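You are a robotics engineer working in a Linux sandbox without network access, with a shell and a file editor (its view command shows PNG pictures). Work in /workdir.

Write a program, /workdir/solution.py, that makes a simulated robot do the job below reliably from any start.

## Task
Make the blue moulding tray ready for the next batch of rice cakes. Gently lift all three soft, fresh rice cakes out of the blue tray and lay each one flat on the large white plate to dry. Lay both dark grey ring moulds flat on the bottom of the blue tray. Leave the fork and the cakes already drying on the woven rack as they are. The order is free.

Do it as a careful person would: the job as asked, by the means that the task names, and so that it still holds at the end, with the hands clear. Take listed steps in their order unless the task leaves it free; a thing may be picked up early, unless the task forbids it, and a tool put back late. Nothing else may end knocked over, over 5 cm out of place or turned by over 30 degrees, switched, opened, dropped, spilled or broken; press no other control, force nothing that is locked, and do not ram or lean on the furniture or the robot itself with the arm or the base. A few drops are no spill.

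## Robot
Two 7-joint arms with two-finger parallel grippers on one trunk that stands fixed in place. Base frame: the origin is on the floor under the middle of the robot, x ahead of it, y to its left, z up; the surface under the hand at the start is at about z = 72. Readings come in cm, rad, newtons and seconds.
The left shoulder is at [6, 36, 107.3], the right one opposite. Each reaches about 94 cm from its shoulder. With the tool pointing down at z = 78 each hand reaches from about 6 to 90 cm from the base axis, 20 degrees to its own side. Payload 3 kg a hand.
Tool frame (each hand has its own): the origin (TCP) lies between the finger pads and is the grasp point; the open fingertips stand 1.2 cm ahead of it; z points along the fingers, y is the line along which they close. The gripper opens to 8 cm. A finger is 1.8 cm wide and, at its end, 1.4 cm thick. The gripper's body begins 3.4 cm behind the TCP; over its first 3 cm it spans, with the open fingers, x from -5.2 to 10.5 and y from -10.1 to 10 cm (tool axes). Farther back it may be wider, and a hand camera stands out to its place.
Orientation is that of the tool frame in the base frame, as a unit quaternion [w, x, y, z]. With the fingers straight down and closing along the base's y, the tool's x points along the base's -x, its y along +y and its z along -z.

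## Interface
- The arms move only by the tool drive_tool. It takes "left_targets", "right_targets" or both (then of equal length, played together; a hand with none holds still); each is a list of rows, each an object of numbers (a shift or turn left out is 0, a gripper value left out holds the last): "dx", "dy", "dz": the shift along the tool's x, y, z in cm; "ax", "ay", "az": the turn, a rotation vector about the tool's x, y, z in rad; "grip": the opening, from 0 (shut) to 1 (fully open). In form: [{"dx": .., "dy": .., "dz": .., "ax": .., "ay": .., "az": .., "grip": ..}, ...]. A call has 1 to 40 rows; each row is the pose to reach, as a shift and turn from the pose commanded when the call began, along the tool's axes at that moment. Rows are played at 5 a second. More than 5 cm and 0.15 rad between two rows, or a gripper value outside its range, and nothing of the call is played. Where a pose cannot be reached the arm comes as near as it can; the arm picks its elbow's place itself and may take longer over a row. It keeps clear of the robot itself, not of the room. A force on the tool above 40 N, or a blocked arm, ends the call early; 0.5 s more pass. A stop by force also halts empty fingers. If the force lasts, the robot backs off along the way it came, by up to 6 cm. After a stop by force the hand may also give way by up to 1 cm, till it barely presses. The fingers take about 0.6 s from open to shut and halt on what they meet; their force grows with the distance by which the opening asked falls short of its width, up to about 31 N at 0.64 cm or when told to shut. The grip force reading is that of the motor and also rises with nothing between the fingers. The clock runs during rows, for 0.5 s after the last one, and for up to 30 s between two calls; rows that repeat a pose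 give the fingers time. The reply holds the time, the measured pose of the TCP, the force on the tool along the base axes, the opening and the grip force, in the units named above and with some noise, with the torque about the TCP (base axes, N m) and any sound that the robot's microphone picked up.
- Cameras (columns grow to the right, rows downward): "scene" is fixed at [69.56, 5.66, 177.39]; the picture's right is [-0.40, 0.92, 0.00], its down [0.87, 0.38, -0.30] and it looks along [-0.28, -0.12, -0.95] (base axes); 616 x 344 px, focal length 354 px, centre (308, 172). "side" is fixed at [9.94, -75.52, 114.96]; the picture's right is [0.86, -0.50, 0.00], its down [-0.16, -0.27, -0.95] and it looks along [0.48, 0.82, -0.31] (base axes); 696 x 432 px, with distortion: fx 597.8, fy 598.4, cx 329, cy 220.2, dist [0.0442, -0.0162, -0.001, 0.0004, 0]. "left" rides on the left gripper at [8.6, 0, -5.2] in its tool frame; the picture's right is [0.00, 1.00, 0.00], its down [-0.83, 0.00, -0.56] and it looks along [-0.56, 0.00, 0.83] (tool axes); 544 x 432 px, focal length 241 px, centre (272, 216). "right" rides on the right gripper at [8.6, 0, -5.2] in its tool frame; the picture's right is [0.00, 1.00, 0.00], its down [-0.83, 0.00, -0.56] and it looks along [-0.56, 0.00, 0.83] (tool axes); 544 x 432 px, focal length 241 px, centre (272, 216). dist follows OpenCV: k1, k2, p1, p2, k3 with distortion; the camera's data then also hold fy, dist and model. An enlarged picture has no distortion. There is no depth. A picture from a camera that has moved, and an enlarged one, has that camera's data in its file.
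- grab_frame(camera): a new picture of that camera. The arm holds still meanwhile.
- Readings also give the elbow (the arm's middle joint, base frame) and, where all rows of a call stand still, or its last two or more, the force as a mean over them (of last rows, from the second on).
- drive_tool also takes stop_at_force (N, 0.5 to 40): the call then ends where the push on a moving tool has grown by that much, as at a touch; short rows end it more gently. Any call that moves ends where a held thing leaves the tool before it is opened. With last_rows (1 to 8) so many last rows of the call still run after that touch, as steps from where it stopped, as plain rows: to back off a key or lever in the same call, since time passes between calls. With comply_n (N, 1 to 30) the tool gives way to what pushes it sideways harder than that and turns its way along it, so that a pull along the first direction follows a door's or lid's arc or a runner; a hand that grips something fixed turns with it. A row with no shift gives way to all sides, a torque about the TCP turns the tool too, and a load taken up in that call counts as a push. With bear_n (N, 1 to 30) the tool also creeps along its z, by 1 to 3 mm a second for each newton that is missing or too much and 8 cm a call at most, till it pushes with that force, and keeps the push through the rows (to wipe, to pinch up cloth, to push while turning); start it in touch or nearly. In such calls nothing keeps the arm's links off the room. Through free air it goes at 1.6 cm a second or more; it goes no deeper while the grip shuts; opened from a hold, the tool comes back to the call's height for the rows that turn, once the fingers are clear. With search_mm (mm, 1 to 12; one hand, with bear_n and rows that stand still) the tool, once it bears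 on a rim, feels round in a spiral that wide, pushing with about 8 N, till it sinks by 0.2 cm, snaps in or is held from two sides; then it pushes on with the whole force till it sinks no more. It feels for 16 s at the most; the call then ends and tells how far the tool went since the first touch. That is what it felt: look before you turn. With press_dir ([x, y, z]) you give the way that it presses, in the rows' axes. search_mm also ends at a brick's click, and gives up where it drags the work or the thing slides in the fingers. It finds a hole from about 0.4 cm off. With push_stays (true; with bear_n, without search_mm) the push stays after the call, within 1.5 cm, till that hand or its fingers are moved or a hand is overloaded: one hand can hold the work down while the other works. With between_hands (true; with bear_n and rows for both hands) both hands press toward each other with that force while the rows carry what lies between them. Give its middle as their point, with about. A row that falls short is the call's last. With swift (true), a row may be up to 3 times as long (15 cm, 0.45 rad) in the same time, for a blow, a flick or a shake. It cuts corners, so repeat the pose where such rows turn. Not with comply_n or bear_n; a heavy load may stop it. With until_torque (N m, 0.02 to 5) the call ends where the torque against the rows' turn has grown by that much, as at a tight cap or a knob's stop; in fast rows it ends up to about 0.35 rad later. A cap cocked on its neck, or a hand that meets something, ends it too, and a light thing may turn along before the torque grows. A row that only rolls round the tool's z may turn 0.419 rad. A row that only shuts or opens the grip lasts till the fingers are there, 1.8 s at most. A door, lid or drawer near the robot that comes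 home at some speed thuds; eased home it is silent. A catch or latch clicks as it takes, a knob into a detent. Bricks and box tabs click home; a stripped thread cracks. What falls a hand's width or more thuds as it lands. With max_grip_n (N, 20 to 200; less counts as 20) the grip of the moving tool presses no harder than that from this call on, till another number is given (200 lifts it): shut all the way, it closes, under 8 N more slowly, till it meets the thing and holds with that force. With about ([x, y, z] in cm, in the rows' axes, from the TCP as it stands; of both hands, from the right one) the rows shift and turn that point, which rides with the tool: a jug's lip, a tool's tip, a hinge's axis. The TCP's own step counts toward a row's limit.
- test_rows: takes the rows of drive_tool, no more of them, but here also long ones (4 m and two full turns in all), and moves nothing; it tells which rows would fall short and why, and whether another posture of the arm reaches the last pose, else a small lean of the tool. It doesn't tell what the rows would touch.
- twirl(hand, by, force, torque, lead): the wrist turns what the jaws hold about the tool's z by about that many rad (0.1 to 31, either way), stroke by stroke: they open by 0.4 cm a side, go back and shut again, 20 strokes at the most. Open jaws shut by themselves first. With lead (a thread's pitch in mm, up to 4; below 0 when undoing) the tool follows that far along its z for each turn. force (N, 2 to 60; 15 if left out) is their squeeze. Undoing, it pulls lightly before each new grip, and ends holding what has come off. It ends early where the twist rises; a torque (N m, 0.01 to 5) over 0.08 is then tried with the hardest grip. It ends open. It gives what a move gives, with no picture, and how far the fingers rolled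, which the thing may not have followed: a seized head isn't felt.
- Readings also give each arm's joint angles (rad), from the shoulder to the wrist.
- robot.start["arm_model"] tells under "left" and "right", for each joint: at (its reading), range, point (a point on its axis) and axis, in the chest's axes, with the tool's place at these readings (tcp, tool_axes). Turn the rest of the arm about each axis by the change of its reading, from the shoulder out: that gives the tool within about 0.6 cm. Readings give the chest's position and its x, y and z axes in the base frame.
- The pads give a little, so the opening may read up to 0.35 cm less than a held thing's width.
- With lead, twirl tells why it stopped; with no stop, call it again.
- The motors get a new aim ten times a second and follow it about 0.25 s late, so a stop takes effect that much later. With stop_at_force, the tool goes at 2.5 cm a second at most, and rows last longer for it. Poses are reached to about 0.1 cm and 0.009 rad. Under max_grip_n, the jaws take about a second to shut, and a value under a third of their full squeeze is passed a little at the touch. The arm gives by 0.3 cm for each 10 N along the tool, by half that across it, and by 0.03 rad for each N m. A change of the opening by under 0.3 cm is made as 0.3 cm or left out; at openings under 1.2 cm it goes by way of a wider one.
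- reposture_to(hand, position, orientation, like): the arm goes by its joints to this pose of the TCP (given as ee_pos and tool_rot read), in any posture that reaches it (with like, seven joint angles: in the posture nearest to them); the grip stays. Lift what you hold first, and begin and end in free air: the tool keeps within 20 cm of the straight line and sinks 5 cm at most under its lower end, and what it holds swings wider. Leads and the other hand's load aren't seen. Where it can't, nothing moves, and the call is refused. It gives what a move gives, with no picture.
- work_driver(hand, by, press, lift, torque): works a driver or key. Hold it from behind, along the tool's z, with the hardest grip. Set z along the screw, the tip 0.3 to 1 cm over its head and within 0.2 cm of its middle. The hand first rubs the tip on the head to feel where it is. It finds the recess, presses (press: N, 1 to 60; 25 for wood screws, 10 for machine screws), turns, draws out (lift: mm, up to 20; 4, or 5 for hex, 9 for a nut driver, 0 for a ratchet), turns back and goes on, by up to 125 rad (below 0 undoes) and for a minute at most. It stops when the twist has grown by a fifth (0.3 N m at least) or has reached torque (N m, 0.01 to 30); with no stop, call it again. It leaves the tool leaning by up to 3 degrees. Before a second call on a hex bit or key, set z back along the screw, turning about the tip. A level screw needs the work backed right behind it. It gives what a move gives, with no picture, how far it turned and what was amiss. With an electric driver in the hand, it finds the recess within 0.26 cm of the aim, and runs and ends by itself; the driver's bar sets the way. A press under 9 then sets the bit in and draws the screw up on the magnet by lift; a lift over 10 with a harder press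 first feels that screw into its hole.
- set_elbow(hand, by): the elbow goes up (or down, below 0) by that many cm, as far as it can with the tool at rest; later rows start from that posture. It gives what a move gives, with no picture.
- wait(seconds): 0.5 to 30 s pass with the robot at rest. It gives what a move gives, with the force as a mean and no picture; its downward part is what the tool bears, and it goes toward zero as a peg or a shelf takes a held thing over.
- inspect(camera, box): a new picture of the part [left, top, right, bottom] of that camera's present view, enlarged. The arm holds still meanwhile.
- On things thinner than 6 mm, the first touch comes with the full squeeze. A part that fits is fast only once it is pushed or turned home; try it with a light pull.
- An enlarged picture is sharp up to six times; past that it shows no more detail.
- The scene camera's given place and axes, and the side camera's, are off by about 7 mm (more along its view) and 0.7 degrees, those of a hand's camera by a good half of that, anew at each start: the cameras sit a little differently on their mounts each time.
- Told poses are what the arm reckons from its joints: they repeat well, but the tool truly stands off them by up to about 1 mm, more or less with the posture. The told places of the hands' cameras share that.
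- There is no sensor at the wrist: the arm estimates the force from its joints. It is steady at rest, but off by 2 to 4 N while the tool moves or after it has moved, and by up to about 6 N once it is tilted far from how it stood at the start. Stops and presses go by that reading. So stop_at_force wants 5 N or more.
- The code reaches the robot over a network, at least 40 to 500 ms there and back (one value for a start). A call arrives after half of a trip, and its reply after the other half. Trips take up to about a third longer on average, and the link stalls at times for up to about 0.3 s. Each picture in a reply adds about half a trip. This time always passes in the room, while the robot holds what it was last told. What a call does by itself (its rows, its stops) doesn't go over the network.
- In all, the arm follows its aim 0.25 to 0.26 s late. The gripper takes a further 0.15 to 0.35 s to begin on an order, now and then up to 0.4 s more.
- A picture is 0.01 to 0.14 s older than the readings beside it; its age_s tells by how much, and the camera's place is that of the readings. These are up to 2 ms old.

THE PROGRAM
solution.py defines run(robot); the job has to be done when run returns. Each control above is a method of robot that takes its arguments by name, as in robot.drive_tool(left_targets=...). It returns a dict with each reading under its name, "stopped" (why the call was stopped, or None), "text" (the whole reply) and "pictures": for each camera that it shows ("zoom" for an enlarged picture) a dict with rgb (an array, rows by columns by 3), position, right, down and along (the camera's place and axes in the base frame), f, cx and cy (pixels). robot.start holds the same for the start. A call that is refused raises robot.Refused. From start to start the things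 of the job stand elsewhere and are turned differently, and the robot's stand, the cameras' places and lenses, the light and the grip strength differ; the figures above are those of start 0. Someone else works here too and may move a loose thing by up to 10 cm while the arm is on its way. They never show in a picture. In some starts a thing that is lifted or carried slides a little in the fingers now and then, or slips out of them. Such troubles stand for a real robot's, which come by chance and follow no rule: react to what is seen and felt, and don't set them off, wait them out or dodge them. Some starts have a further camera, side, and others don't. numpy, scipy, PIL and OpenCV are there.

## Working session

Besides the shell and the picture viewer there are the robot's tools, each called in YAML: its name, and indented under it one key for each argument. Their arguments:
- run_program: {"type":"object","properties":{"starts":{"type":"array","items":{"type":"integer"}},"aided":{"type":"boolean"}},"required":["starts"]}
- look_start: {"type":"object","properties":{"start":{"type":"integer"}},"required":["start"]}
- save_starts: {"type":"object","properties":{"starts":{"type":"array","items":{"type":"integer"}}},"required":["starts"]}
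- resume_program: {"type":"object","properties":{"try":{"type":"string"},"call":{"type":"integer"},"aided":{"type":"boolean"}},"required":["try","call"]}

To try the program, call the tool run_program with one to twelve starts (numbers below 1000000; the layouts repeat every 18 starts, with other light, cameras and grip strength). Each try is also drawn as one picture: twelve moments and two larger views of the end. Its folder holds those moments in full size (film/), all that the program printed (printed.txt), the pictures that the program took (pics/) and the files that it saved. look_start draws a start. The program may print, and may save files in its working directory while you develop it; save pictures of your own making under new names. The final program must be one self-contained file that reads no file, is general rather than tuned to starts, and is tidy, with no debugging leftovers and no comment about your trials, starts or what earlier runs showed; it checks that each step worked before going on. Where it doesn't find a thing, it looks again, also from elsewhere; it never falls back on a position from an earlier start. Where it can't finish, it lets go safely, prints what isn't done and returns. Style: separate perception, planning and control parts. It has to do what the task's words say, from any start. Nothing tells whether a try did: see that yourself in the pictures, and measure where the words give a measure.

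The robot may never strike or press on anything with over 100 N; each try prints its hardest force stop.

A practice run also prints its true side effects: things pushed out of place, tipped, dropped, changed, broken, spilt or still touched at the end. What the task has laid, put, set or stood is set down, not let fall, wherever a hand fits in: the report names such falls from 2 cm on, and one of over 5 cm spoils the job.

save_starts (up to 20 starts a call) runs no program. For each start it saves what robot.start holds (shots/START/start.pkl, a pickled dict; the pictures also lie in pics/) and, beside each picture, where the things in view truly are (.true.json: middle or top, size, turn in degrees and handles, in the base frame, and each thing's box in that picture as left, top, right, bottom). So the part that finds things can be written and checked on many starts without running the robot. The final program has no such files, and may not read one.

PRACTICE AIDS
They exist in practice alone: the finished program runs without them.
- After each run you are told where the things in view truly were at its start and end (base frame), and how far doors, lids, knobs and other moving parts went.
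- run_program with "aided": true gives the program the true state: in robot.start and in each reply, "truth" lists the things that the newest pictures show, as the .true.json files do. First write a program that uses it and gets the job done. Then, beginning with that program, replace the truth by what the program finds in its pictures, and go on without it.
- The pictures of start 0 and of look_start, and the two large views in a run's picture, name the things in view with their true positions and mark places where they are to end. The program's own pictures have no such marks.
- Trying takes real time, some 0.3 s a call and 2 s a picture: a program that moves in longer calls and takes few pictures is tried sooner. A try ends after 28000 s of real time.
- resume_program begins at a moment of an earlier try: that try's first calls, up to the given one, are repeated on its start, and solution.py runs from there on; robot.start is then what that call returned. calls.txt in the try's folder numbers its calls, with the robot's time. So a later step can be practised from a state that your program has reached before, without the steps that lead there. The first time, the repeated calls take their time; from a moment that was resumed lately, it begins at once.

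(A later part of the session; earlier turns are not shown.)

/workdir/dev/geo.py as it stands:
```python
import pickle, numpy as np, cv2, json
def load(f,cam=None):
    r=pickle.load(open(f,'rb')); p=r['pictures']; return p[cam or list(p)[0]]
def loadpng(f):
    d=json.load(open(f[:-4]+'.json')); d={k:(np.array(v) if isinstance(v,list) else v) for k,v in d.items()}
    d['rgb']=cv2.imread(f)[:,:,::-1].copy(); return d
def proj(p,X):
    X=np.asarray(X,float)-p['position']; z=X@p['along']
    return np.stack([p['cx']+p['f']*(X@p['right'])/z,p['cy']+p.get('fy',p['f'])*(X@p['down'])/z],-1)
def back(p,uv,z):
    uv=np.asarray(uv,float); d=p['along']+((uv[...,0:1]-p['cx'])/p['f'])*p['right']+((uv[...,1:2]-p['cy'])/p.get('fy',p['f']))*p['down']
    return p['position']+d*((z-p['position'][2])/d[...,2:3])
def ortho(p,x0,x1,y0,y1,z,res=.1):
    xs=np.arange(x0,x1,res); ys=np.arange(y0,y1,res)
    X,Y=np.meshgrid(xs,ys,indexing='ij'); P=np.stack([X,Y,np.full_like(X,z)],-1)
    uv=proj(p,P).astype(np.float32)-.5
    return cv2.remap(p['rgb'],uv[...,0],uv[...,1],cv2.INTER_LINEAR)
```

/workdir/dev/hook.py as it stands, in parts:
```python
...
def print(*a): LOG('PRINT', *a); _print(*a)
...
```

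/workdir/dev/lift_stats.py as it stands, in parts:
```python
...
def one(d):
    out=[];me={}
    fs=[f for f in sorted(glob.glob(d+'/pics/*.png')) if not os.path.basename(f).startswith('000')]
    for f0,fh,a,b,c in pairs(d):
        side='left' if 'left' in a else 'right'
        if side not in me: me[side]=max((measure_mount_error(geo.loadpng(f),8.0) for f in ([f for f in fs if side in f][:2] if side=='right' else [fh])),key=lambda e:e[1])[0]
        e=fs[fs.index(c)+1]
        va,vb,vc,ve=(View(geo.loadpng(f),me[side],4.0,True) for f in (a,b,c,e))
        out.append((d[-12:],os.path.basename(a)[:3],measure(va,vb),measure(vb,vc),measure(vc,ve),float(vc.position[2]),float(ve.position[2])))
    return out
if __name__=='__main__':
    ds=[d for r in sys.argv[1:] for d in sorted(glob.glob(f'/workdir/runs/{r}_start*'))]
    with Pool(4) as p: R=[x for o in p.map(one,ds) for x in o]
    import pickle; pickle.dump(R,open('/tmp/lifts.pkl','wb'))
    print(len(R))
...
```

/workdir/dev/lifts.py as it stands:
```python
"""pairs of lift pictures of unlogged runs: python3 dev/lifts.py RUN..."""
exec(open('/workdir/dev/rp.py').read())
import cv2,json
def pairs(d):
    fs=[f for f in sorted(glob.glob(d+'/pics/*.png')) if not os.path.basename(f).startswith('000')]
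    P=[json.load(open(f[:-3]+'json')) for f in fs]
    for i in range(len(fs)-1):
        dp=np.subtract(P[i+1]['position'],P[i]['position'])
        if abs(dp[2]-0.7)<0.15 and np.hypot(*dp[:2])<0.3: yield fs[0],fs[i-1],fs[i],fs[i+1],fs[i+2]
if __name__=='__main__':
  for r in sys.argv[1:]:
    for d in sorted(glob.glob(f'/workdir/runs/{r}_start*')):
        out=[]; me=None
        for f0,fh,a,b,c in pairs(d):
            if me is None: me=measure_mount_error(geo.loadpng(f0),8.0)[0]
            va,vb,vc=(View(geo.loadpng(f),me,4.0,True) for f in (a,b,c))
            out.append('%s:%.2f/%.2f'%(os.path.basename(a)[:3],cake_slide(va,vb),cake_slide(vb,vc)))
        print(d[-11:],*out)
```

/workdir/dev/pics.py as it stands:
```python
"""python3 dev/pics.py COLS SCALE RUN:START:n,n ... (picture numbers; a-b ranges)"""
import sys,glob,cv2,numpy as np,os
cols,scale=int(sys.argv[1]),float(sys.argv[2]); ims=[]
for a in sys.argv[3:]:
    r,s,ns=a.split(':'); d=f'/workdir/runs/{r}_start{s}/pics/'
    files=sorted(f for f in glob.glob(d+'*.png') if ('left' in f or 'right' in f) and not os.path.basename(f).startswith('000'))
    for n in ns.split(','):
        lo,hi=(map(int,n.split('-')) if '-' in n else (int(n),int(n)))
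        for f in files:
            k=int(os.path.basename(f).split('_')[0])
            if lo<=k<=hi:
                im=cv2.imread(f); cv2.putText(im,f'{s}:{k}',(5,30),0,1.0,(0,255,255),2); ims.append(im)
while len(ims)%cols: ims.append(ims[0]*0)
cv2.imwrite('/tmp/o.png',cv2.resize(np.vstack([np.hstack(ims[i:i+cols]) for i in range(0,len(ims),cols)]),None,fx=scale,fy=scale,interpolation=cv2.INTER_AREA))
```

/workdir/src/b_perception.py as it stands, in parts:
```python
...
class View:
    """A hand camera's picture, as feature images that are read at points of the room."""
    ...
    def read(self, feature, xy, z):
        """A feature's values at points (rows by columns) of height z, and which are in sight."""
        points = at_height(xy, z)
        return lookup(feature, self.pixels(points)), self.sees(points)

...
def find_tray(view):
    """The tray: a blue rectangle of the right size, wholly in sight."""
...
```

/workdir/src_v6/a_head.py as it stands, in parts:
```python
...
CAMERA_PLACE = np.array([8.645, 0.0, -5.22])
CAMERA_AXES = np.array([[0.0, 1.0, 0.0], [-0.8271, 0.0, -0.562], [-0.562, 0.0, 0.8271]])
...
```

```bash
cd /workdir && cp -r src src_v7 && python3 dev/lift_stats.py 049 050 | head -40; python3 dev/pics.py 4 0.72 049:161:1-100
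```

```text
64
049_start166 088 [0.37 0.1  0.28] [0.53 1.11 0.82] [0.75 0.86 0.17] 112.784070245278 112.76794690708722
049_start165 054 [0.46 1.14 0.4 ] [0.29 1.64 0.14] [0.41 1.06 0.13] 111.42979816974929 111.48655250446659
049_start166 212 [0.49 1.23 0.3 ] [0.76 1.64 0.18] [0.49 1.6  0.91] 112.75881392674164 112.66238885815038
049_start167 138 [0.66 0.57 0.67] [0.22 1.15 0.74] [0.19 0.76 0.17] 112.1290090080451 112.01620272657661
050_start174 088 [0.75 0.73 0.8 ] [0.4  1.35 0.71] [0.46 0.91 0.16] 112.30274585664549 112.24693799000367
049_start166 141 [0.84 0.75 0.96] [0.16 0.75 0.16] [0.53 1.64 0.9 ] 112.75856638878165 112.77231672468727
049_start162 094 [0.85 0.15 1.25] [0.55 0.16 1.03] [0.91 0.   0.95] 84.90663457249441 80.62902525540613
049_start164 056 [0.87 0.74 0.26] [0.5  0.67 0.35] [0.6  0.53 0.12] 111.50054748601602 111.58226628143818
049_start165 080 [0.87 0.1  1.18] [0.79 0.05 1.09] [0.97 0.   1.04] 84.77389076671015 80.53992326816795
049_start164 082 [0.88 0.15 1.42] [0.67 0.1  1.14] [0.96 0.   1.07] 86.47106596488223 82.1008600949331
049_start167 092 [0.88 0.69 0.95] [0.31 1.1  0.73] [0.2  0.74 0.17] 112.16937419907615 112.06425221780022
050_start174 135 [0.89 0.1  1.15] [0.8  0.07 1.38] [0.95 0.   1.41] 86.26837228134097 82.08846541946879
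050_start176 019 [0.89 0.1  1.44] [0.88 0.05 1.38] [0.98 0.   1.39] 86.36212137238884 82.02276832193122
050_start170 092 [0.9  0.15 1.13] [0.73 0.14 1.17] [0.99 0.   1.16] 86.43822857289022 82.15881567615241
050_start177 117 [0.9  0.1  1.18] [0.7  0.11 1.05] [0.92 0.   1.08] 84.77435763515952 80.61131293132941
050_start173 089 [0.91 0.59 1.81] [0.48 1.41 0.22] [0.79 0.95 0.15] 111.73355005664335 111.95244921987958
049_start166 190 [0.91 0.59 0.13] [0.39 1.58 0.18] [0.46 1.64 0.81] 112.71870441512975 112.72215894873948
050_start175 088 [0.91 0.15 1.23] [0.89 0.07 1.16] [0.99 0.   1.17] 86.7136317228133 82.58085016420245
049_start168 090 [0.92 0.15 1.37] [0.66 0.15 1.01] [0.98 0.   0.96] 87.2766051676792 83.02664858261089
050_start174 112 [0.92 0.59 0.56] [0.46 1.44 0.66] [0.38 0.94 0.16] 112.30195972534824 112.31694797523595
049_start160 090 [0.92 0.15 1.7 ] [0.57 0.15 1.32] [0.98 0.   1.3 ] 86.41185405066781 82.0876350210565
050_start177 019 [0.93 0.1  1.24] [0.9  0.05 1.26] [0.97 0.   1.25] 85.92699299997395 81.56699870761395
050_start176 090 [0.93 0.1  1.54] [0.67 0.1  1.15] [0.97 0.   1.12] 87.35228740419865 83.01399290780014
049_start164 114 [0.93 0.1  1.31] [0.6  0.1  1.24] [0.97 0.   1.28] 85.94708388458376 81.24721013706933
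050_start170 055 [0.93 0.1  1.07] [0.96 0.05 1.14] [0.99 0.   1.15] 85.65791872321853 81.26583866158832
050_start173 019 [0.93 0.1  1.72] [0.93 0.05 1.65] [0.99 0.   1.58] 86.04292864935681 81.6416850095834
049_start162 019 [0.93 0.1  1.43] [0.9  0.05 1.33] [0.97 0.   1.2 ] 85.8811049399946 81.42118916116975
050_start169 019 [0.93 0.1  1.57] [0.91 0.   1.38] [0.97 0.1  1.58] 85.67707849657239 81.36687492077279
049_start167 115 [0.93 0.69 0.33] [0.38 1.35 0.75] [0.19 0.75 0.19] 112.06834338374433 112.03670809279761
049_start167 020 [0.94 0.1  1.37] [0.66 0.1  1.11] [0.99 0.   1.1 ] 90.60607006998214 87.83593881040947
049_start163 019 [0.94 0.1  1.3 ] [0.82 0.07 1.13] [0.98 0.   1.07] 85.34697193431741 80.9959330791739
050_start177 077 [0.94 0.05 1.13] [0.29 0.07 0.96] [0.96 0.   0.98] 85.53853812676701 81.26849690643341
near view, of those carried:
049_start162 094 [0.85 0.15 1.25] [0.55 0.16 1.03] [0.91 0.   0.95] 84.90663457249441 80.62902525540613
050_start177 117 [0.9  0.1  1.18] [0.7  0.11 1.05] [0.92 0.   1.08] 84.77435763515952 80.61131293132941
049_start160 019 [0.96 0.05 1.86] [0.9 0.  1.5] [0.93 0.05 1.56] 85.49693502736302 81.31633327967079
050_start174 054 [0.96 0.05 1.25] [0.87 0.07 1.16] [0.95 0.11 1.2 ] 86.39159510875115 82.01154217966834
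050_start169 054 [0.98 0.   1.05] [0.85 0.16 0.96] [0.95 0.05 0.91] 85.7565626411482 81.29670522491779
050_start174 135 [0.89 0.1  1.15] [0.8  0.07 1.38] [0.95 0.   1.41] 86.26837228134097 82.08846541946879
```

View /tmp/o.png

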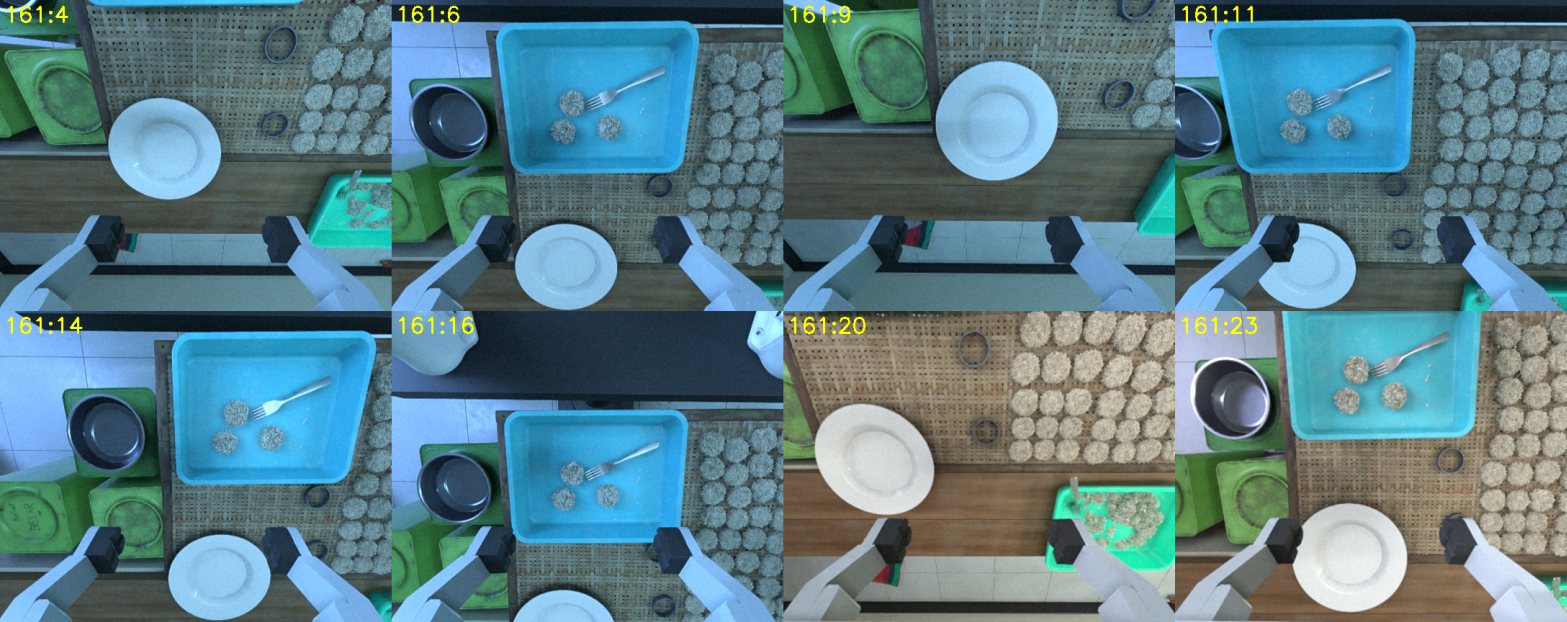

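```bash
cd /workdir && cat > /tmp/q2.py <<'E'
exec(open('/workdir/dev/rp.py').read())
d='/workdir/runs/049_start161/pics/'
v=View(geo.loadpng(d+'006_right.png'),np.zeros(3),8.0)
print(find_tray(v))
m=(v.blue>0.3).astype(np.uint8)*255
cv2.imwrite('/tmp/m.png',np.hstack([v.picture['rgb'][...,::-1],np.dstack([m]*3)]))
E
python3 /tmp/q2.py; python3 dev/pics.py 5 0.58 049:166:78-240
```

```text
None
```

View /tmp/m.png

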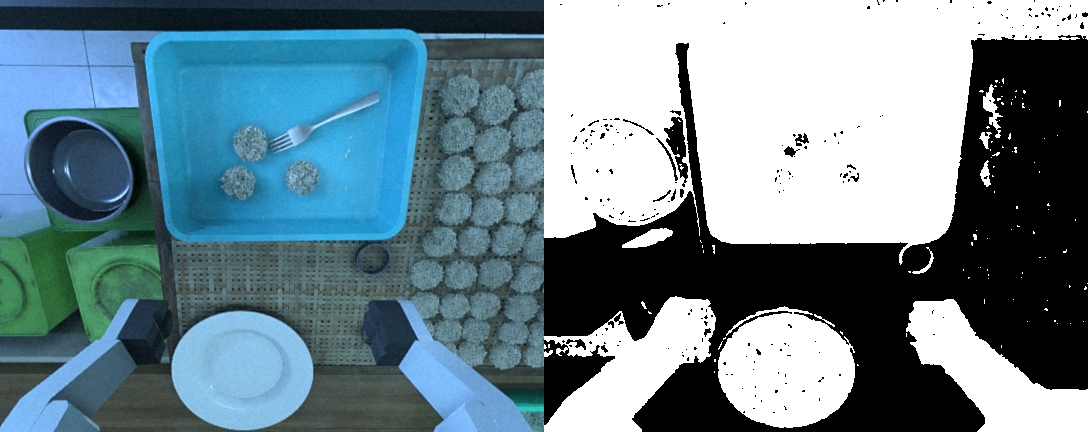

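View /tmp/o.png

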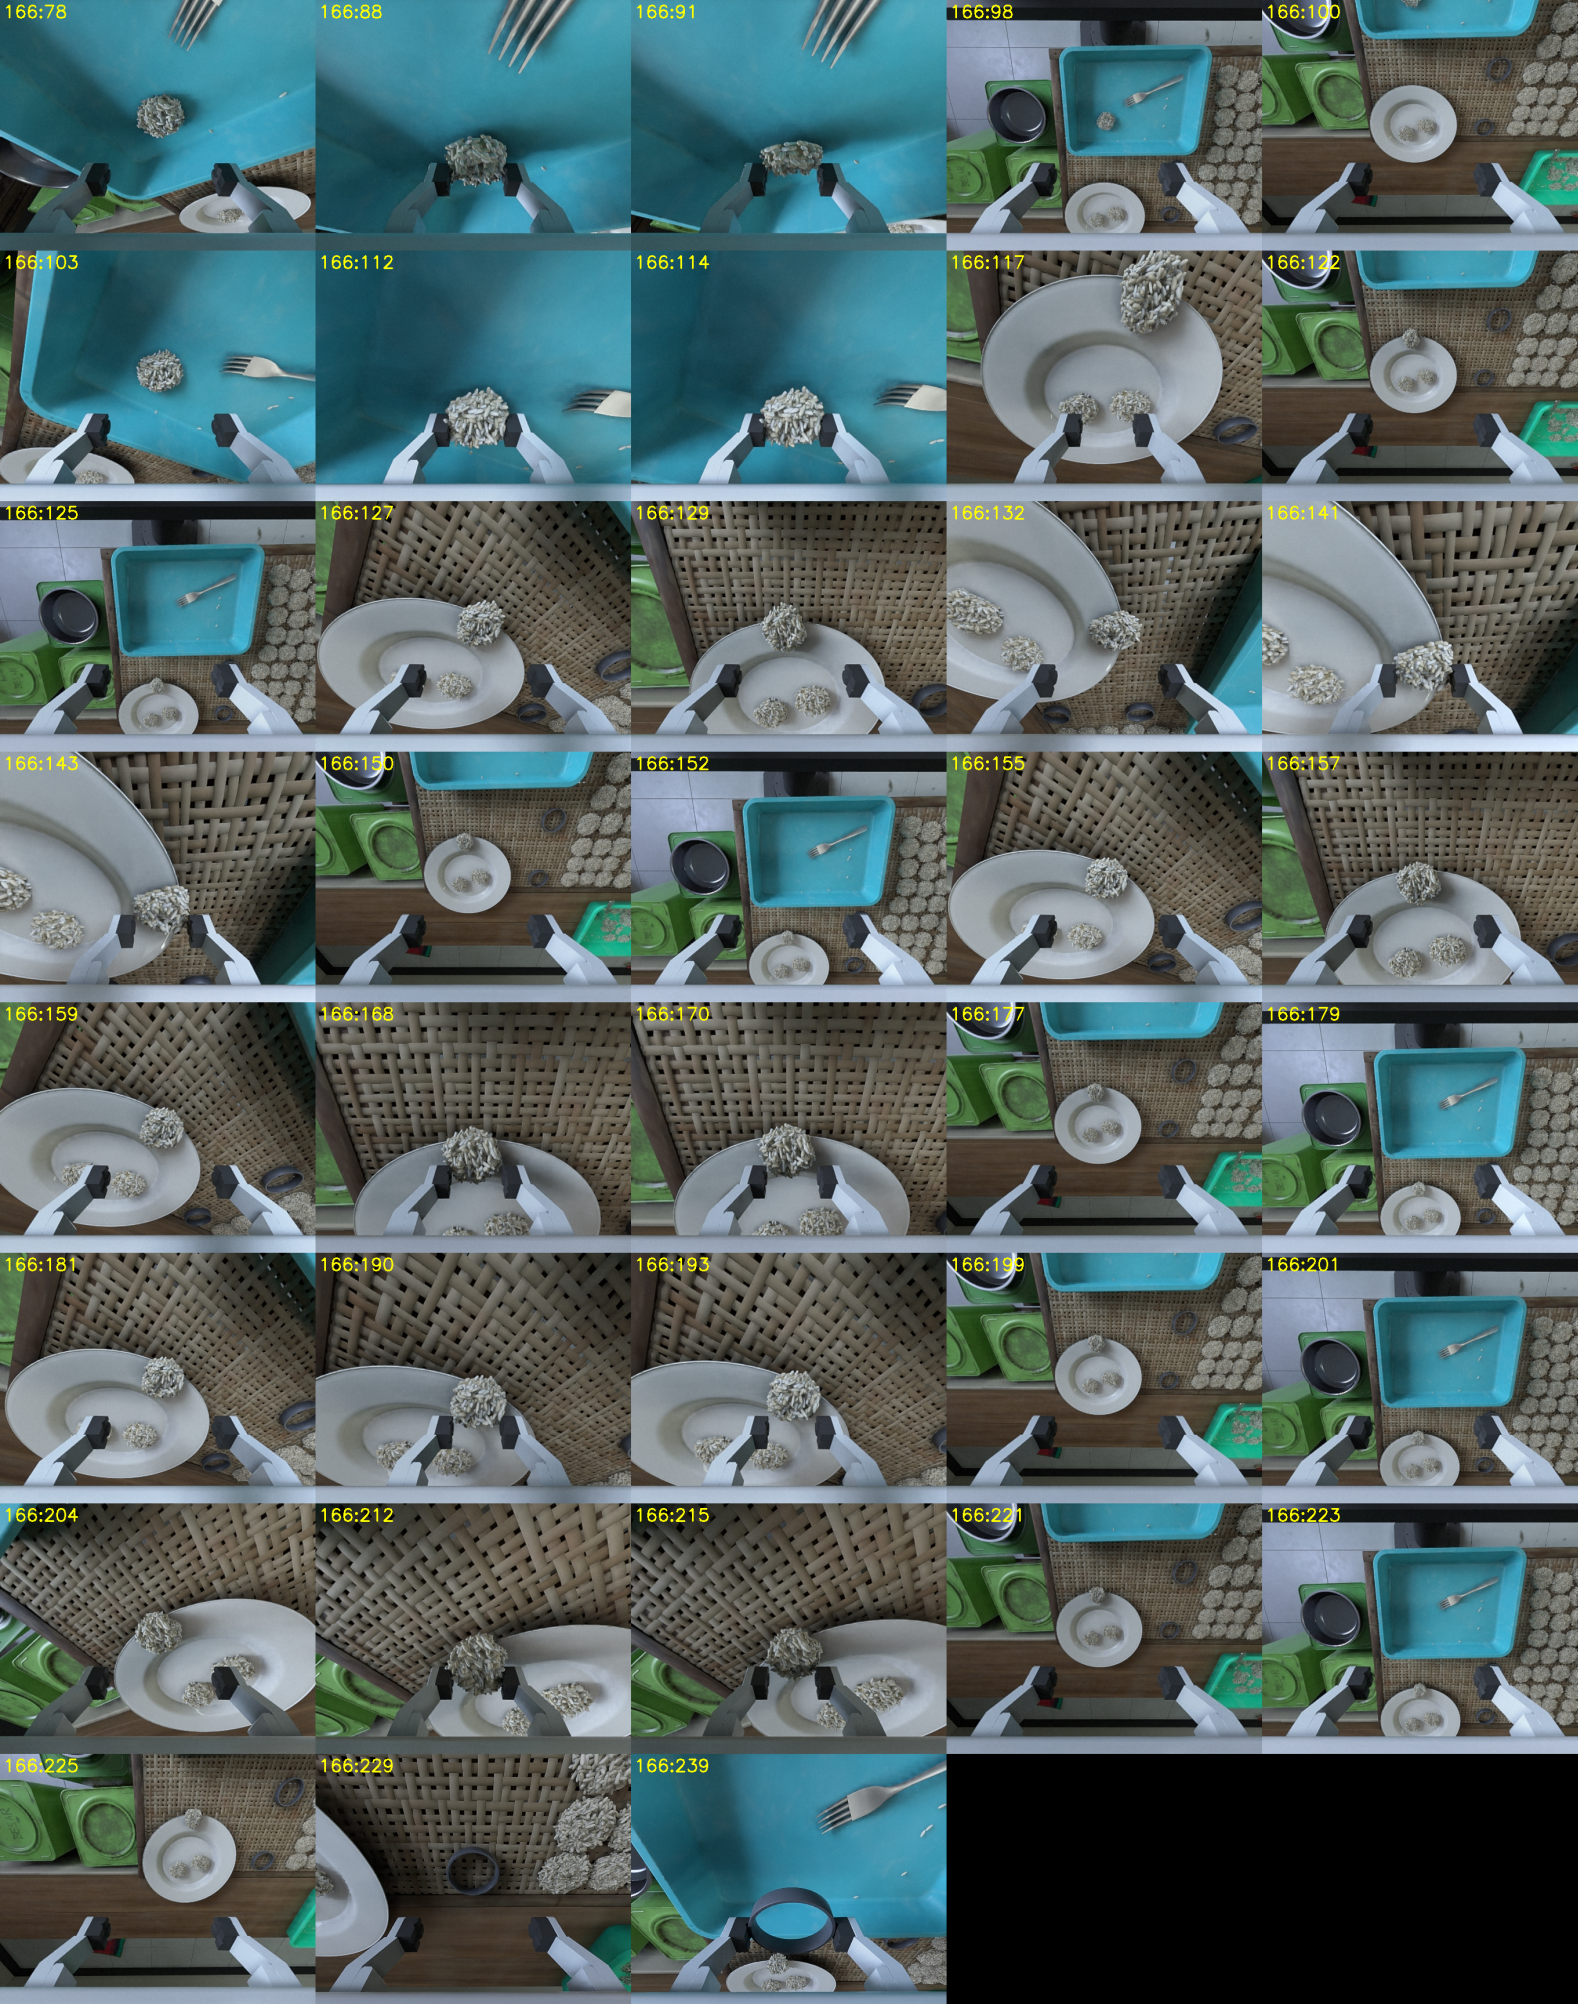

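```bash
cd /workdir && python3 dev/pics.py 5 0.58 050:177:130-300; cat > dev/lift_table.py <<'E'
"""every lift with its pose and outcome (after lift_stats.py)"""
exec(open('/workdir/dev/rp.py').read())
import pickle,json
R=pickle.load(open('/tmp/lifts.pkl','rb'))
def pose(f):
    p=json.load(open(f)); ax=np.array([p['right'],p['down'],p['along']]); T=ax.T@CAMERA_AXES
    a=Rotation.from_matrix(T*[-1,1,-1]).as_euler('ZYX')*[1,-1,1]
    return np.array(p['position'])-T@CAMERA_PLACE,a
rows=[];last=None
for d,n,m1,m2,m3,zc,ze in R:
    fs=sorted(f for f in glob.glob(f'/workdir/runs/{d}/pics/*.json') if 'true' not in f)
    i=[os.path.basename(f)[:3] for f in fs].index(n)
    p,a=pose(fs[i]); p2,a2=pose(fs[i+2])
    up=m1[0]>0.55 and m1[1]<0.35 and m1[2]>0.3
    out='ok' if up and m2[2]>0.3 else 'DROP' if up else 'STAY'
    if d!=last: k=0;att=0;last=d
    rows.append((d,n,k,att,out,p,a,a2,m1,m2))
    if out=='ok': k+=1; att=0
    else: att+=1
if __name__=='__main__':
    for r in rows:
        if r[4]!='ok' or r[3] or '-a' in sys.argv: print(r[0],int(r[0][-3:])%18,r[1],'cake',r[2],'att',r[3],r[4],r[5],r[6],r[7] if r[4]!='STAY' else '',np.array(r[8]))
    from collections import Counter
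    print(sorted(Counter((r[2],r[4]) for r in rows if r[3]==0).items()))
    print(sorted(Counter((round(r[6][1],1)+0,r[4]) for r in rows if r[3]==0).items()))
    print(sorted(Counter((round(r[5][2]-1.2,1),r[4]) for r in rows if r[3]==0).items()))
E
python3 dev/lift_stats.py 034 035 037 038 046 047 049 050 >/dev/null; python3 dev/lift_table.py
```

```text
034_start114 6 019 cake 0 att 0 STAY [38.65 -4.97 74.54] [-0.  0. -0.]  [0.89 0.71 0.52]
034_start114 6 045 cake 0 att 1 ok [38.64 -4.97 74.55] [ 0.45 -0.    0.  ] [-0.  0.  0.] [0.97 0.05 1.68]
034_start114 6 113 cake 2 att 0 STAY [ 39.35 -15.03  74.57] [ 2.55 -0.1  -0.  ]  [0.85 0.59 0.96]
034_start114 6 138 cake 2 att 1 ok [ 39.61 -15.06  74.68] [ 0.75  0.   -0.03] [ 1.05 -0.   -0.02] [0.96 0.05 1.53]
035_start118 10 058 cake 1 att 0 STAY [80.01 -9.49 75.71] [-1.05 -0.    0.  ]  [0.54 1.47 0.07]
035_start118 10 124 cake 1 att 1 ok [38.35 -8.33 74.67] [-1.05  0.   -0.  ] [-1.2 -0.   0. ] [0.96 0.05 1.14]
038_start133 7 055 cake 1 att 0 STAY [ 34.74 -12.58  74.78] [-1.05  0.01  0.  ]  [0.87 0.78 0.22]
038_start133 7 081 cake 1 att 1 STAY [ 40.88 -14.53  74.8 ] [-0.6   0.09  0.  ]  [0.9  0.79 0.19]
038_start133 7 105 cake 1 att 2 ok [ 41.03 -14.46  74.86] [-0.14 -0.   -0.03] [-1.05  0.   -0.02] [0.92 0.15 1.66]
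038_start137 11 197 cake 4 att 0 STAY [40.31 -5.61 74.66] [-0.75  0.1  -0.  ]  [0.84 0.69 0.47]
038_start137 11 219 cake 4 att 1 ok [40.43 -5.53 74.76] [-0.29  0.   -0.02] [-0.9   0.3  -0.01] [0.94 0.1  1.99]
047_start152 8 053 cake 1 att 0 STAY [ 34.14 -11.28  74.85] [ 0.75 -0.    0.  ]  [0.25 0.35 0.38]
047_start152 8 079 cake 1 att 1 STAY [ 34.3  -11.33  74.9 ] [0.75 0.   0.01]  [0.89 0.69 0.34]
047_start152 8 103 cake 1 att 2 ok [ 34.26 -11.46  74.94] [-0.6  0.  -0. ] [-1.04 -0.   -0.  ] [0.95 0.05 1.19]
047_start152 8 135 cake 2 att 0 STAY [ 33.6  -17.91  74.92] [ 1.35 -0.    0.01]  [0.9  0.69 0.18]
047_start152 8 158 cake 2 att 1 ok [ 33.7  -18.29  74.97] [-1.2 -0.  -0. ] [ 0.3  -0.01  0.  ] [0.96 0.1  1.01]
047_start157 13 088 cake 2 att 0 DROP [ 30.4  -10.08  75.16] [ 1.05 -0.1   0.  ] [ 1.05 -0.1  -0.  ] [0.91 0.1  1.35]
047_start157 13 114 cake 2 att 1 STAY [ 45.51 -10.79  74.96] [ 1.35 -0.   -0.03]  [0.8  0.69 0.36]
047_start157 13 137 cake 2 att 2 ok [ 45.43 -10.88  75.02] [ 1.8  -0.   -0.02] [ 1.06 -0.   -0.03] [0.95 0.05 1.48]
049_start164 2 056 cake 1 att 0 STAY [34.81 -6.34 74.9 ] [-0.9  0.   0. ]  [0.87 0.74 0.26]
049_start164 2 082 cake 1 att 1 ok [28.82 -4.29 74.95] [-0.6 -0.1 -0. ] [-1.05 -0.1   0.  ] [0.88 0.15 1.42]
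049_start165 3 054 cake 1 att 0 STAY [38.19 -8.25 74.7 ] [-1.05 -0.   -0.  ]  [0.46 1.14 0.4 ]
049_start165 3 080 cake 1 att 1 ok [ 44.53 -10.24  74.86] [-0.6  0.1  0. ] [-1.05  0.11 -0.  ] [0.87 0.1  1.18]
049_start166 4 088 cake 2 att 0 STAY [44.45 -5.05 75.19] [-0.6  0.1  0. ]  [0.37 0.1  0.28]
049_start166 4 112 cake 2 att 1 DROP [43.93 -4.72 74.76] [ 0.6  0.  -0. ] [0.31 0.   0.  ] [0.94 0.1  1.56]
049_start166 4 141 cake 2 att 2 STAY [65.07 -5.24 76.33] [ 1.5  -0.01  0.  ]  [0.84 0.75 0.96]
049_start166 4 168 cake 2 att 3 STAY [65.78 -5.13 76.76] [-0.  -0.2 -0. ]  [0.95 0.5  0.14]
049_start166 4 190 cake 2 att 4 STAY [65.56 -4.95 76.89] [ 0.6  0.  -0. ]  [0.91 0.59 0.13]
049_start166 4 212 cake 2 att 5 STAY [65.47 -5.74 76.59] [-0.59 -0.   -0.  ]  [0.49 1.23 0.3 ]
049_start167 5 092 cake 2 att 0 STAY [34.04 -1.47 74.85] [-0.61 -0.1  -0.  ]  [0.88 0.69 0.95]
049_start167 5 115 cake 2 att 1 STAY [34.08 -1.4  74.89] [0.01 0.   0.03]  [0.93 0.69 0.33]
049_start167 5 138 cake 2 att 2 STAY [34.03 -1.34 74.94] [ 0.45 -0.    0.03]  [0.66 0.57 0.67]
049_start167 5 163 cake 2 att 3 ok [33.51 -0.45 74.92] [ 0.9  -0.    0.02] [0.  0.3 0. ] [0.96 0.05 1.18]
050_start173 11 089 cake 2 att 0 STAY [40.23 -5.67 74.82] [ 2.4  -0.1   0.01]  [0.91 0.59 1.81]
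050_start173 11 114 cake 2 att 1 ok [39.95 -5.53 74.8 ] [ 0.6   0.   -0.02] [ 1.05 -0.   -0.03] [0.95 0.1  1.36]
050_start174 12 088 cake 2 att 0 STAY [28.85  4.88 74.81] [-0.6 -0.1  0. ]  [0.75 0.73 0.8 ]
050_start174 12 112 cake 2 att 1 STAY [28.91  4.96 74.88] [0.3  0.   0.03]  [0.92 0.59 0.56]
050_start174 12 135 cake 2 att 2 ok [28.83  4.84 74.83] [-0.15  0.01  0.03] [ 0.3  -0.    0.03] [0.89 0.1  1.15]
[((0, 'STAY'), 1), ((0, 'ok'), 70), ((1, 'STAY'), 5), ((1, 'ok'), 66), ((2, 'DROP'), 1), ((2, 'STAY'), 6), ((2, 'ok'), 64), ((3, 'ok'), 1), ((4, 'STAY'), 1)]
[((np.float64(-0.1), 'DROP'), 1), ((np.float64(-0.1), 'STAY'), 4), ((np.float64(-0.1), 'ok'), 46), ((np.float64(0.0), 'STAY'), 7), ((np.float64(0.0), 'ok'), 141), ((np.float64(0.1), 'STAY'), 2), ((np.float64(0.1), 'ok'), 14)]
[((np.float64(73.3), 'STAY'), 1), ((np.float64(73.4), 'STAY'), 1), ((np.float64(73.4), 'ok'), 3), ((np.float64(73.5), 'STAY'), 2), ((np.float64(73.5), 'ok'), 78), ((np.float64(73.6), 'STAY'), 4), ((np.float64(73.6), 'ok'), 75), ((np.float64(73.7), 'STAY'), 3), ((np.float64(73.7), 'ok'), 24), ((np.float64(73.8), 'ok'), 14), ((np.float64(73.9), 'ok'), 6), ((np.float64(74.0), 'DROP'), 1), ((np.float64(74.0), 'STAY'), 1), ((np.float64(74.0), 'ok'), 1), ((np.float64(74.5), 'STAY'), 1)]
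```

View /tmp/o.png

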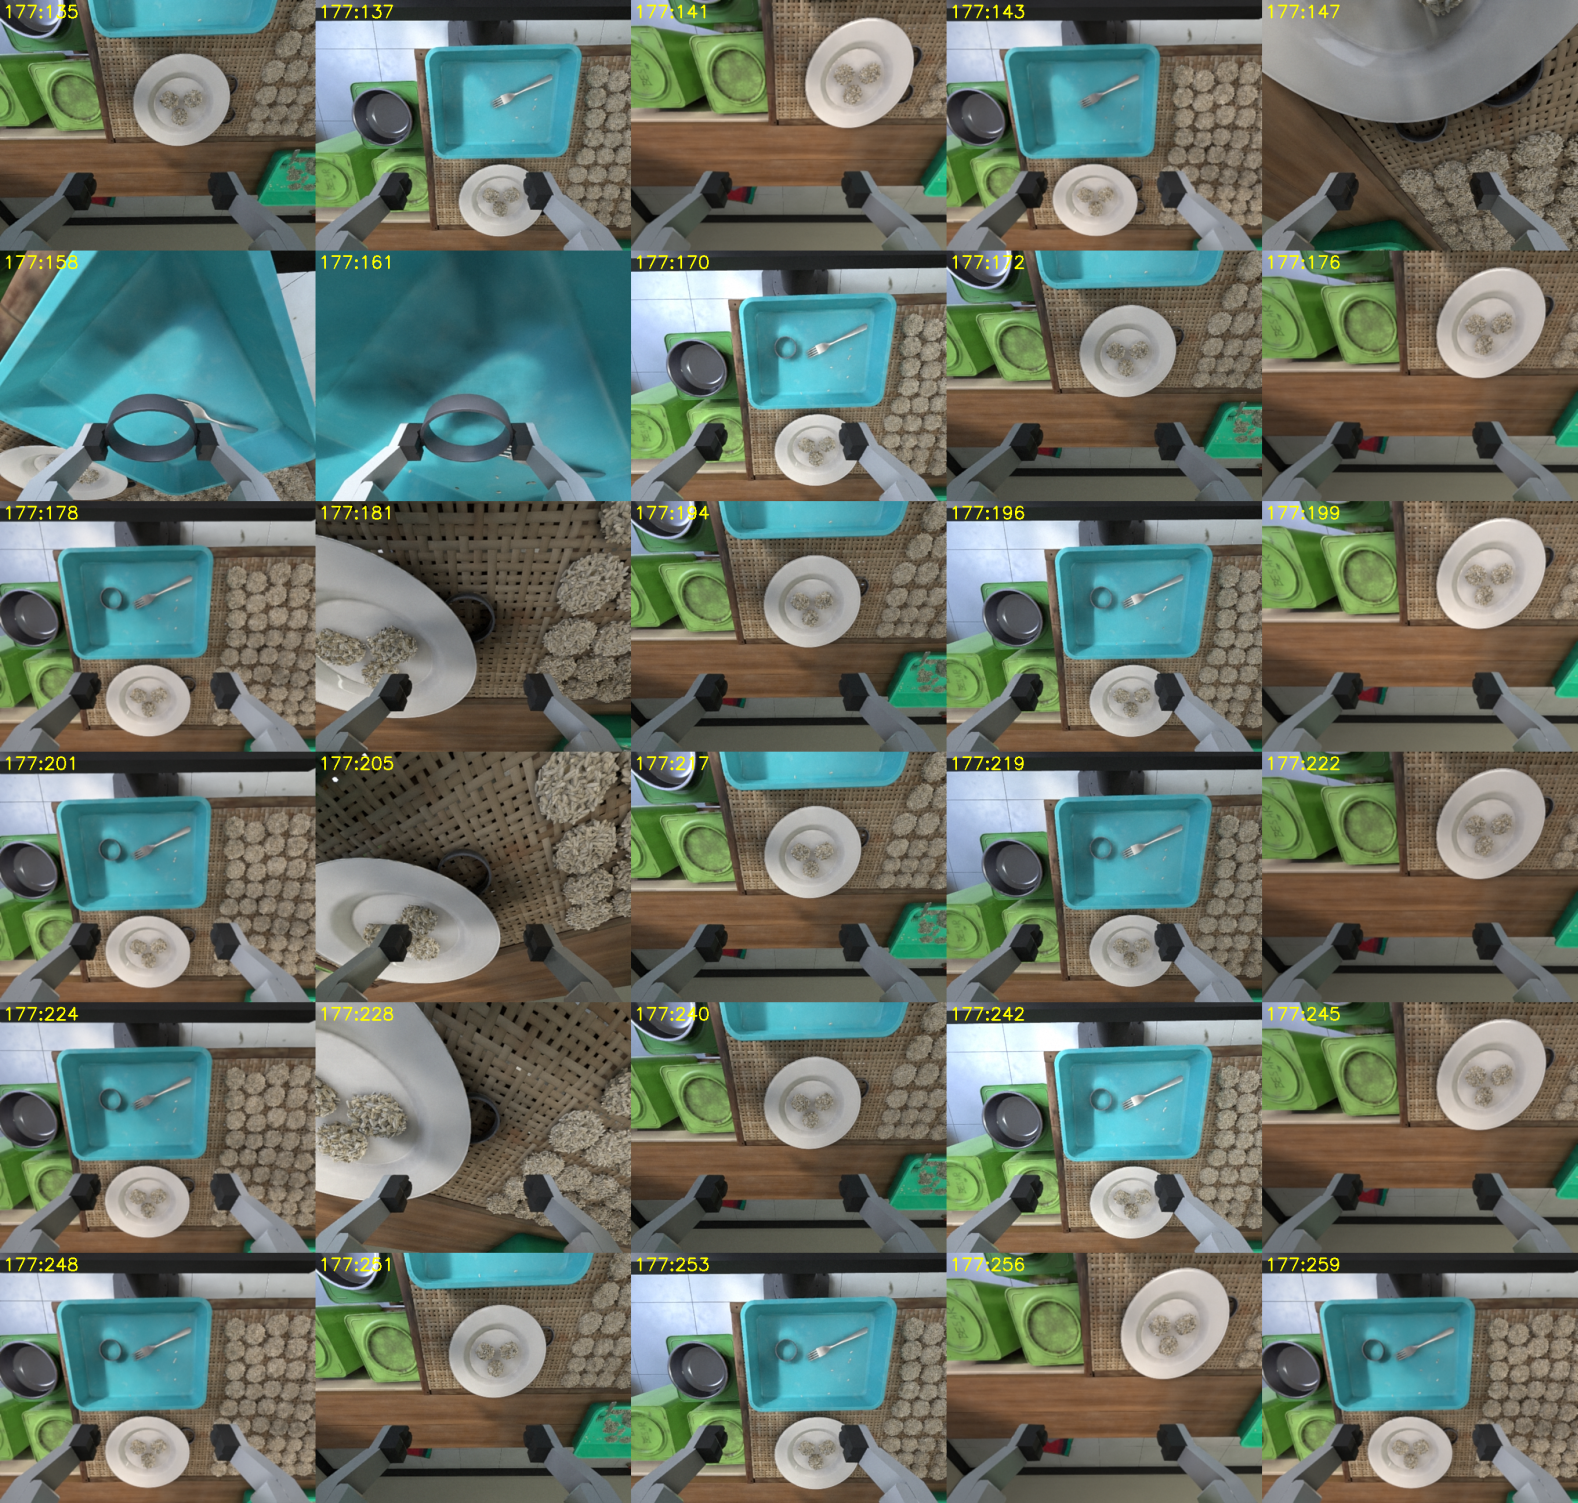

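```bash
cd /workdir; grep -h "RESULT" runs/0*/log.txt | cut -c1-200 | sort | head -60; for d in runs/031_*; do echo $d; grep -E "PRINT|RES" $d/log.txt | cut -c1-200; done | head -30; cat dev/exp_grip.py | head -40
```

```text
RESULT w 4.15 3.98 angles [ 2.55 -0.1   0.  ] z-tcp -0.69 off [-0.03  0.02] sag -0.35 -0.43 -0.4 top 1.1 1.1 [79.1, -1.5, 73.5]
RESULT w 4.15 4.0 angles [ 2.1 -0.   0. ] z-tcp -0.55 off [0.01 0.13] sag -0.12 -0.17 -0.17 top 1.0 1.1 [72.5, -14.7, 73.4]
RESULT w 4.15 4.08 angles [ 0.75 -0.    0.  ] z-tcp -0.63 off [-0.13 -0.07] sag -0.23 -0.25 -0.21 top 1.1 1.1 [75.7, -11.5, 73.5]
RESULT w 4.15 4.11 angles [-0.15 -0.    0.  ] z-tcp -0.57 off [-0.07 -0.15] sag -0.28 -0.33 -0.35 top 1.1 1.1 [75.0, -5.4, 73.6]
RESULT w 4.15 4.12 angles [-0.6  0.1  0. ] z-tcp -0.58 off [ 0.35 -0.11] sag -0.4 -0.52 -0.46 top 1.1 1.1 [73.8, -14.9, 73.5]
RESULT w 4.15 4.13 angles [ 2.1 -0.   0. ] z-tcp -0.54 off [-0.04  0.08] sag -0.21 -0.23 -0.26 top 1.0 1.1 [72.4, -16.3, 73.4]
RESULT w 4.15 4.15 angles [-0.6  0.1  0. ] z-tcp -0.62 off [ 0.13 -0.11] sag -0.36 -0.44 -0.41 top 1.1 1.2 [80.2, -9.7, 73.5]
RESULT w 4.15 4.25 angles [ 2.1 -0.   0. ] z-tcp -0.56 off [-0.1  0.1] sag -0.22 -0.21 -0.22 top 1.0 1.1 [73.1, -14.6, 73.4]
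RESULT w 4.35 4.14 angles [-0.15 -0.    0.  ] z-tcp -0.6 off [0.29 0.04] sag -0.5 -0.55 -0.72 top 1.1 1.1 [73.4, -8.2, 73.5]
RESULT w 4.35 4.15 angles [ 2.1 -0.   0. ] z-tcp -0.53 off [-0.03  0.02] sag -0.27 -0.29 -0.34 top 1.0 1.1 [74.5, -12.9, 73.4]
RESULT w 4.35 4.2 angles [-1.05 -0.    0.  ] z-tcp -0.59 off [-0.06 -0.13] sag -0.32 -0.41 -0.47 top 1.1 1.1 [75.8, -5.0, 73.6]
RESULT w 4.35 4.25 angles [ 0.15 -0.    0.  ] z-tcp -0.56 off [0.35 0.29] sag -0.29 -0.47 -0.44 top 1.1 1.1 [72.8, -9.6, 73.5]
RESULT w 4.35 4.31 angles [ 2.1 -0.   0. ] z-tcp -0.61 off [-0.12  0.01] sag -0.27 -0.23 -0.24 top 1.0 1.1 [78.9, -8.2, 73.5]
RESULT w 4.35 4.38 angles [-0.6 -0.1  0. ] z-tcp -0.68 off [0.13 0.08] sag -0.41 -4.33 -6.08 top 1.2 1.1 [75.3, -12.0, 73.5]
RESULT w 4.35 4.39 angles [ 2.1 -0.   0. ] z-tcp -0.5 off [-0.17  0.34] sag -0.35 -0.43 -0.43 top 1.0 1.1 [68.0, -18.3, 73.4]
RESULT w 4.35 4.4 angles [-0.15 -0.    0.  ] z-tcp -0.53 off [0.39 0.13] sag -0.58 -0.72 -0.8 top 1.1 1.1 [72.8, -8.3, 73.4]
RESULT w 4.55 4.4 angles [-0.15 -0.    0.  ] z-tcp -0.54 off [0.39 0.01] sag -0.57 -0.6 -0.69 top 1.1 1.2 [74.8, -6.6, 73.4]
RESULT w 4.55 4.49 angles [ 2.1 -0.   0. ] z-tcp -0.54 off [0.07 0.24] sag -0.28 -0.35 -0.38 top 1.0 1.1 [75.3, -11.9, 73.5]
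RESULT w 4.55 4.52 angles [-0.15 -0.    0.  ] z-tcp -0.47 off [0.61 0.1 ] sag -0.57 -0.6 -0.77 top 1.1 1.1 [68.1, -12.3, 73.4]
RESULT w 4.55 4.56 angles [ 1.35 -0.1   0.  ] z-tcp -0.65 off [-0.17 -0.13] sag -1.56 None None top 1.1 1.1 [33.5, -18.2, 73.2]
RESULT w 4.55 4.57 angles [-0.6  0.1  0. ] z-tcp -0.68 off [0.03 0.01] sag -0.59 -6.6 -6.2 top 1.1 1.1 [73.3, -8.2, 73.5]
RESULT w 4.55 4.59 angles [-0.6  0.1  0. ] z-tcp -0.63 off [ 0.11 -0.01] sag -0.78 -6.7 -6.17 top 1.1 1.1 [72.8, -8.4, 73.4]
RESULT w 4.55 4.6 angles [-0.15 -0.    0.  ] z-tcp -0.53 off [0.34 0.25] sag -0.73 -6.74 -6.88 top 1.1 1.1 [40.9, -14.4, 73.0]
RESULT w 4.55 4.62 angles [ 0. -0.  0.] z-tcp -0.63 off [0.18 0.06] sag -0.79 -0.82 -0.81 top 1.1 1.1 [73.3, -4.9, 73.4]
runs/031_start78
PRINT take 0 Pose(position=array([ 39.39, -15.3 ,  73.65]), angles=array([-0.6,  0.1,  0. ]))
PRINT 27 reposture 65.1 [60.08, -45.01, 105.0] J [-0.24  0.02  0.07  2.1  -0.01  1.02 -0.16] None
PRINT 1 the rice cake did not come up with the hand
runs/031_start79
PRINT take 0 Pose(position=array([ 40.87, -14.44,  73.65]), angles=array([-0.6,  0.1,  0. ]))
PRINT 27 reposture 63.9 [60.08, -45.1, 104.92] J [-0.43  0.02  0.26  2.1   0.    1.01 -0.17] None
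PRINT 0 the rice cake slipped out of the hand
PRINT take 1 Pose(position=array([ 34.7 , -12.37,  73.57]), angles=array([ 1.2, -0. ,  0. ]))
PRINT 1 the rice cake could not be brought to the plate
runs/031_start80
PRINT take 0 Pose(position=array([ 33.47, -18.14,  73.57]), angles=array([ 1.35, -0.  ,  0.  ]))
PRINT take 1 Pose(position=array([ 33.39, -17.7 ,  73.57]), angles=array([ 1.35, -0.  ,  0.  ]))
runs/031_start81
PRINT take 0 Pose(position=array([39.29, -5.3 , 73.65]), angles=array([-0.6,  0.1,  0. ]))
PRINT 27 reposture 61.5 [59.89, -45.11, 104.98] J [-0.39  0.02  0.22  2.1  -0.    1.02 -0.16] None
PRINT 1 the rice cake did not come up with the hand
runs/031_start82
PRINT take 0 Pose(position=array([ 44.43, -10.38,  73.65]), angles=array([-0.6,  0.1,  0. ]))
PRINT 27 reposture 64.2 [60.05, -45.05, 105.1] J [-0.31  0.02  0.14  2.09 -0.01  1.03 -0.17] None
PRINT 1 the rice cake did not come up with the hand
runs/031_start83
PRINT take 0 Pose(position=array([40.34, -5.65, 73.65]), angles=array([-0.75,  0.1 ,  0.  ]))
PRINT 27 reposture 67.7 [60.07, -44.91, 105.05] J [-0.42  0.02  0.26  2.1  -0.01  1.02 -0.16] None
PRINT 0 the rice cake slipped out of the hand
PRINT take 1 Pose(position=array([34.76, -2.43, 73.57]), angles=array([ 1.05, -0.  ,  0.  ]))

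def _run(robot):
    r = robot.r
    def d(rows, **k):
        rep = r.drive_tool(right_targets=rows, **k); return rep['right_width']
    for mode in ('one', 'two', 'four', 'ramp', 'onemax', 'twostep', 'fourmax'):
        out = []
        for rep in range(4):
            d([{'grip': 0.8}] * 2)
            g = 4.05 / 8
            if mode == 'one': a = d([{'grip': g}])
            if mode == 'two': a = d([{'grip': g}] * 2)
            if mode == 'four': a = d([{'grip': g}] * 4)
            if mode == 'ramp': a = d([{'grip': x} for x in np.linspace(0.8, g, 6)[1:]] + [{'grip': g}])
            if mode == 'onemax': a = d([{'grip': g}], max_grip_n=20)
            if mode == 'twostep': d([{'grip': 4.7 / 8}]); a = d([{'grip': g}])
            if mode == 'fourmax': a = d([{'grip': g}] * 4, max_grip_n=20)
            b = r.wait(seconds=0.5)['right_width']
            c = d([{'dz': -0.5}, {'dz': -1}])
            e = d([{'dz': 0.5}, {'dz': 1}])
            out.append((a, b, c, e))
        _print(mode, out)
```

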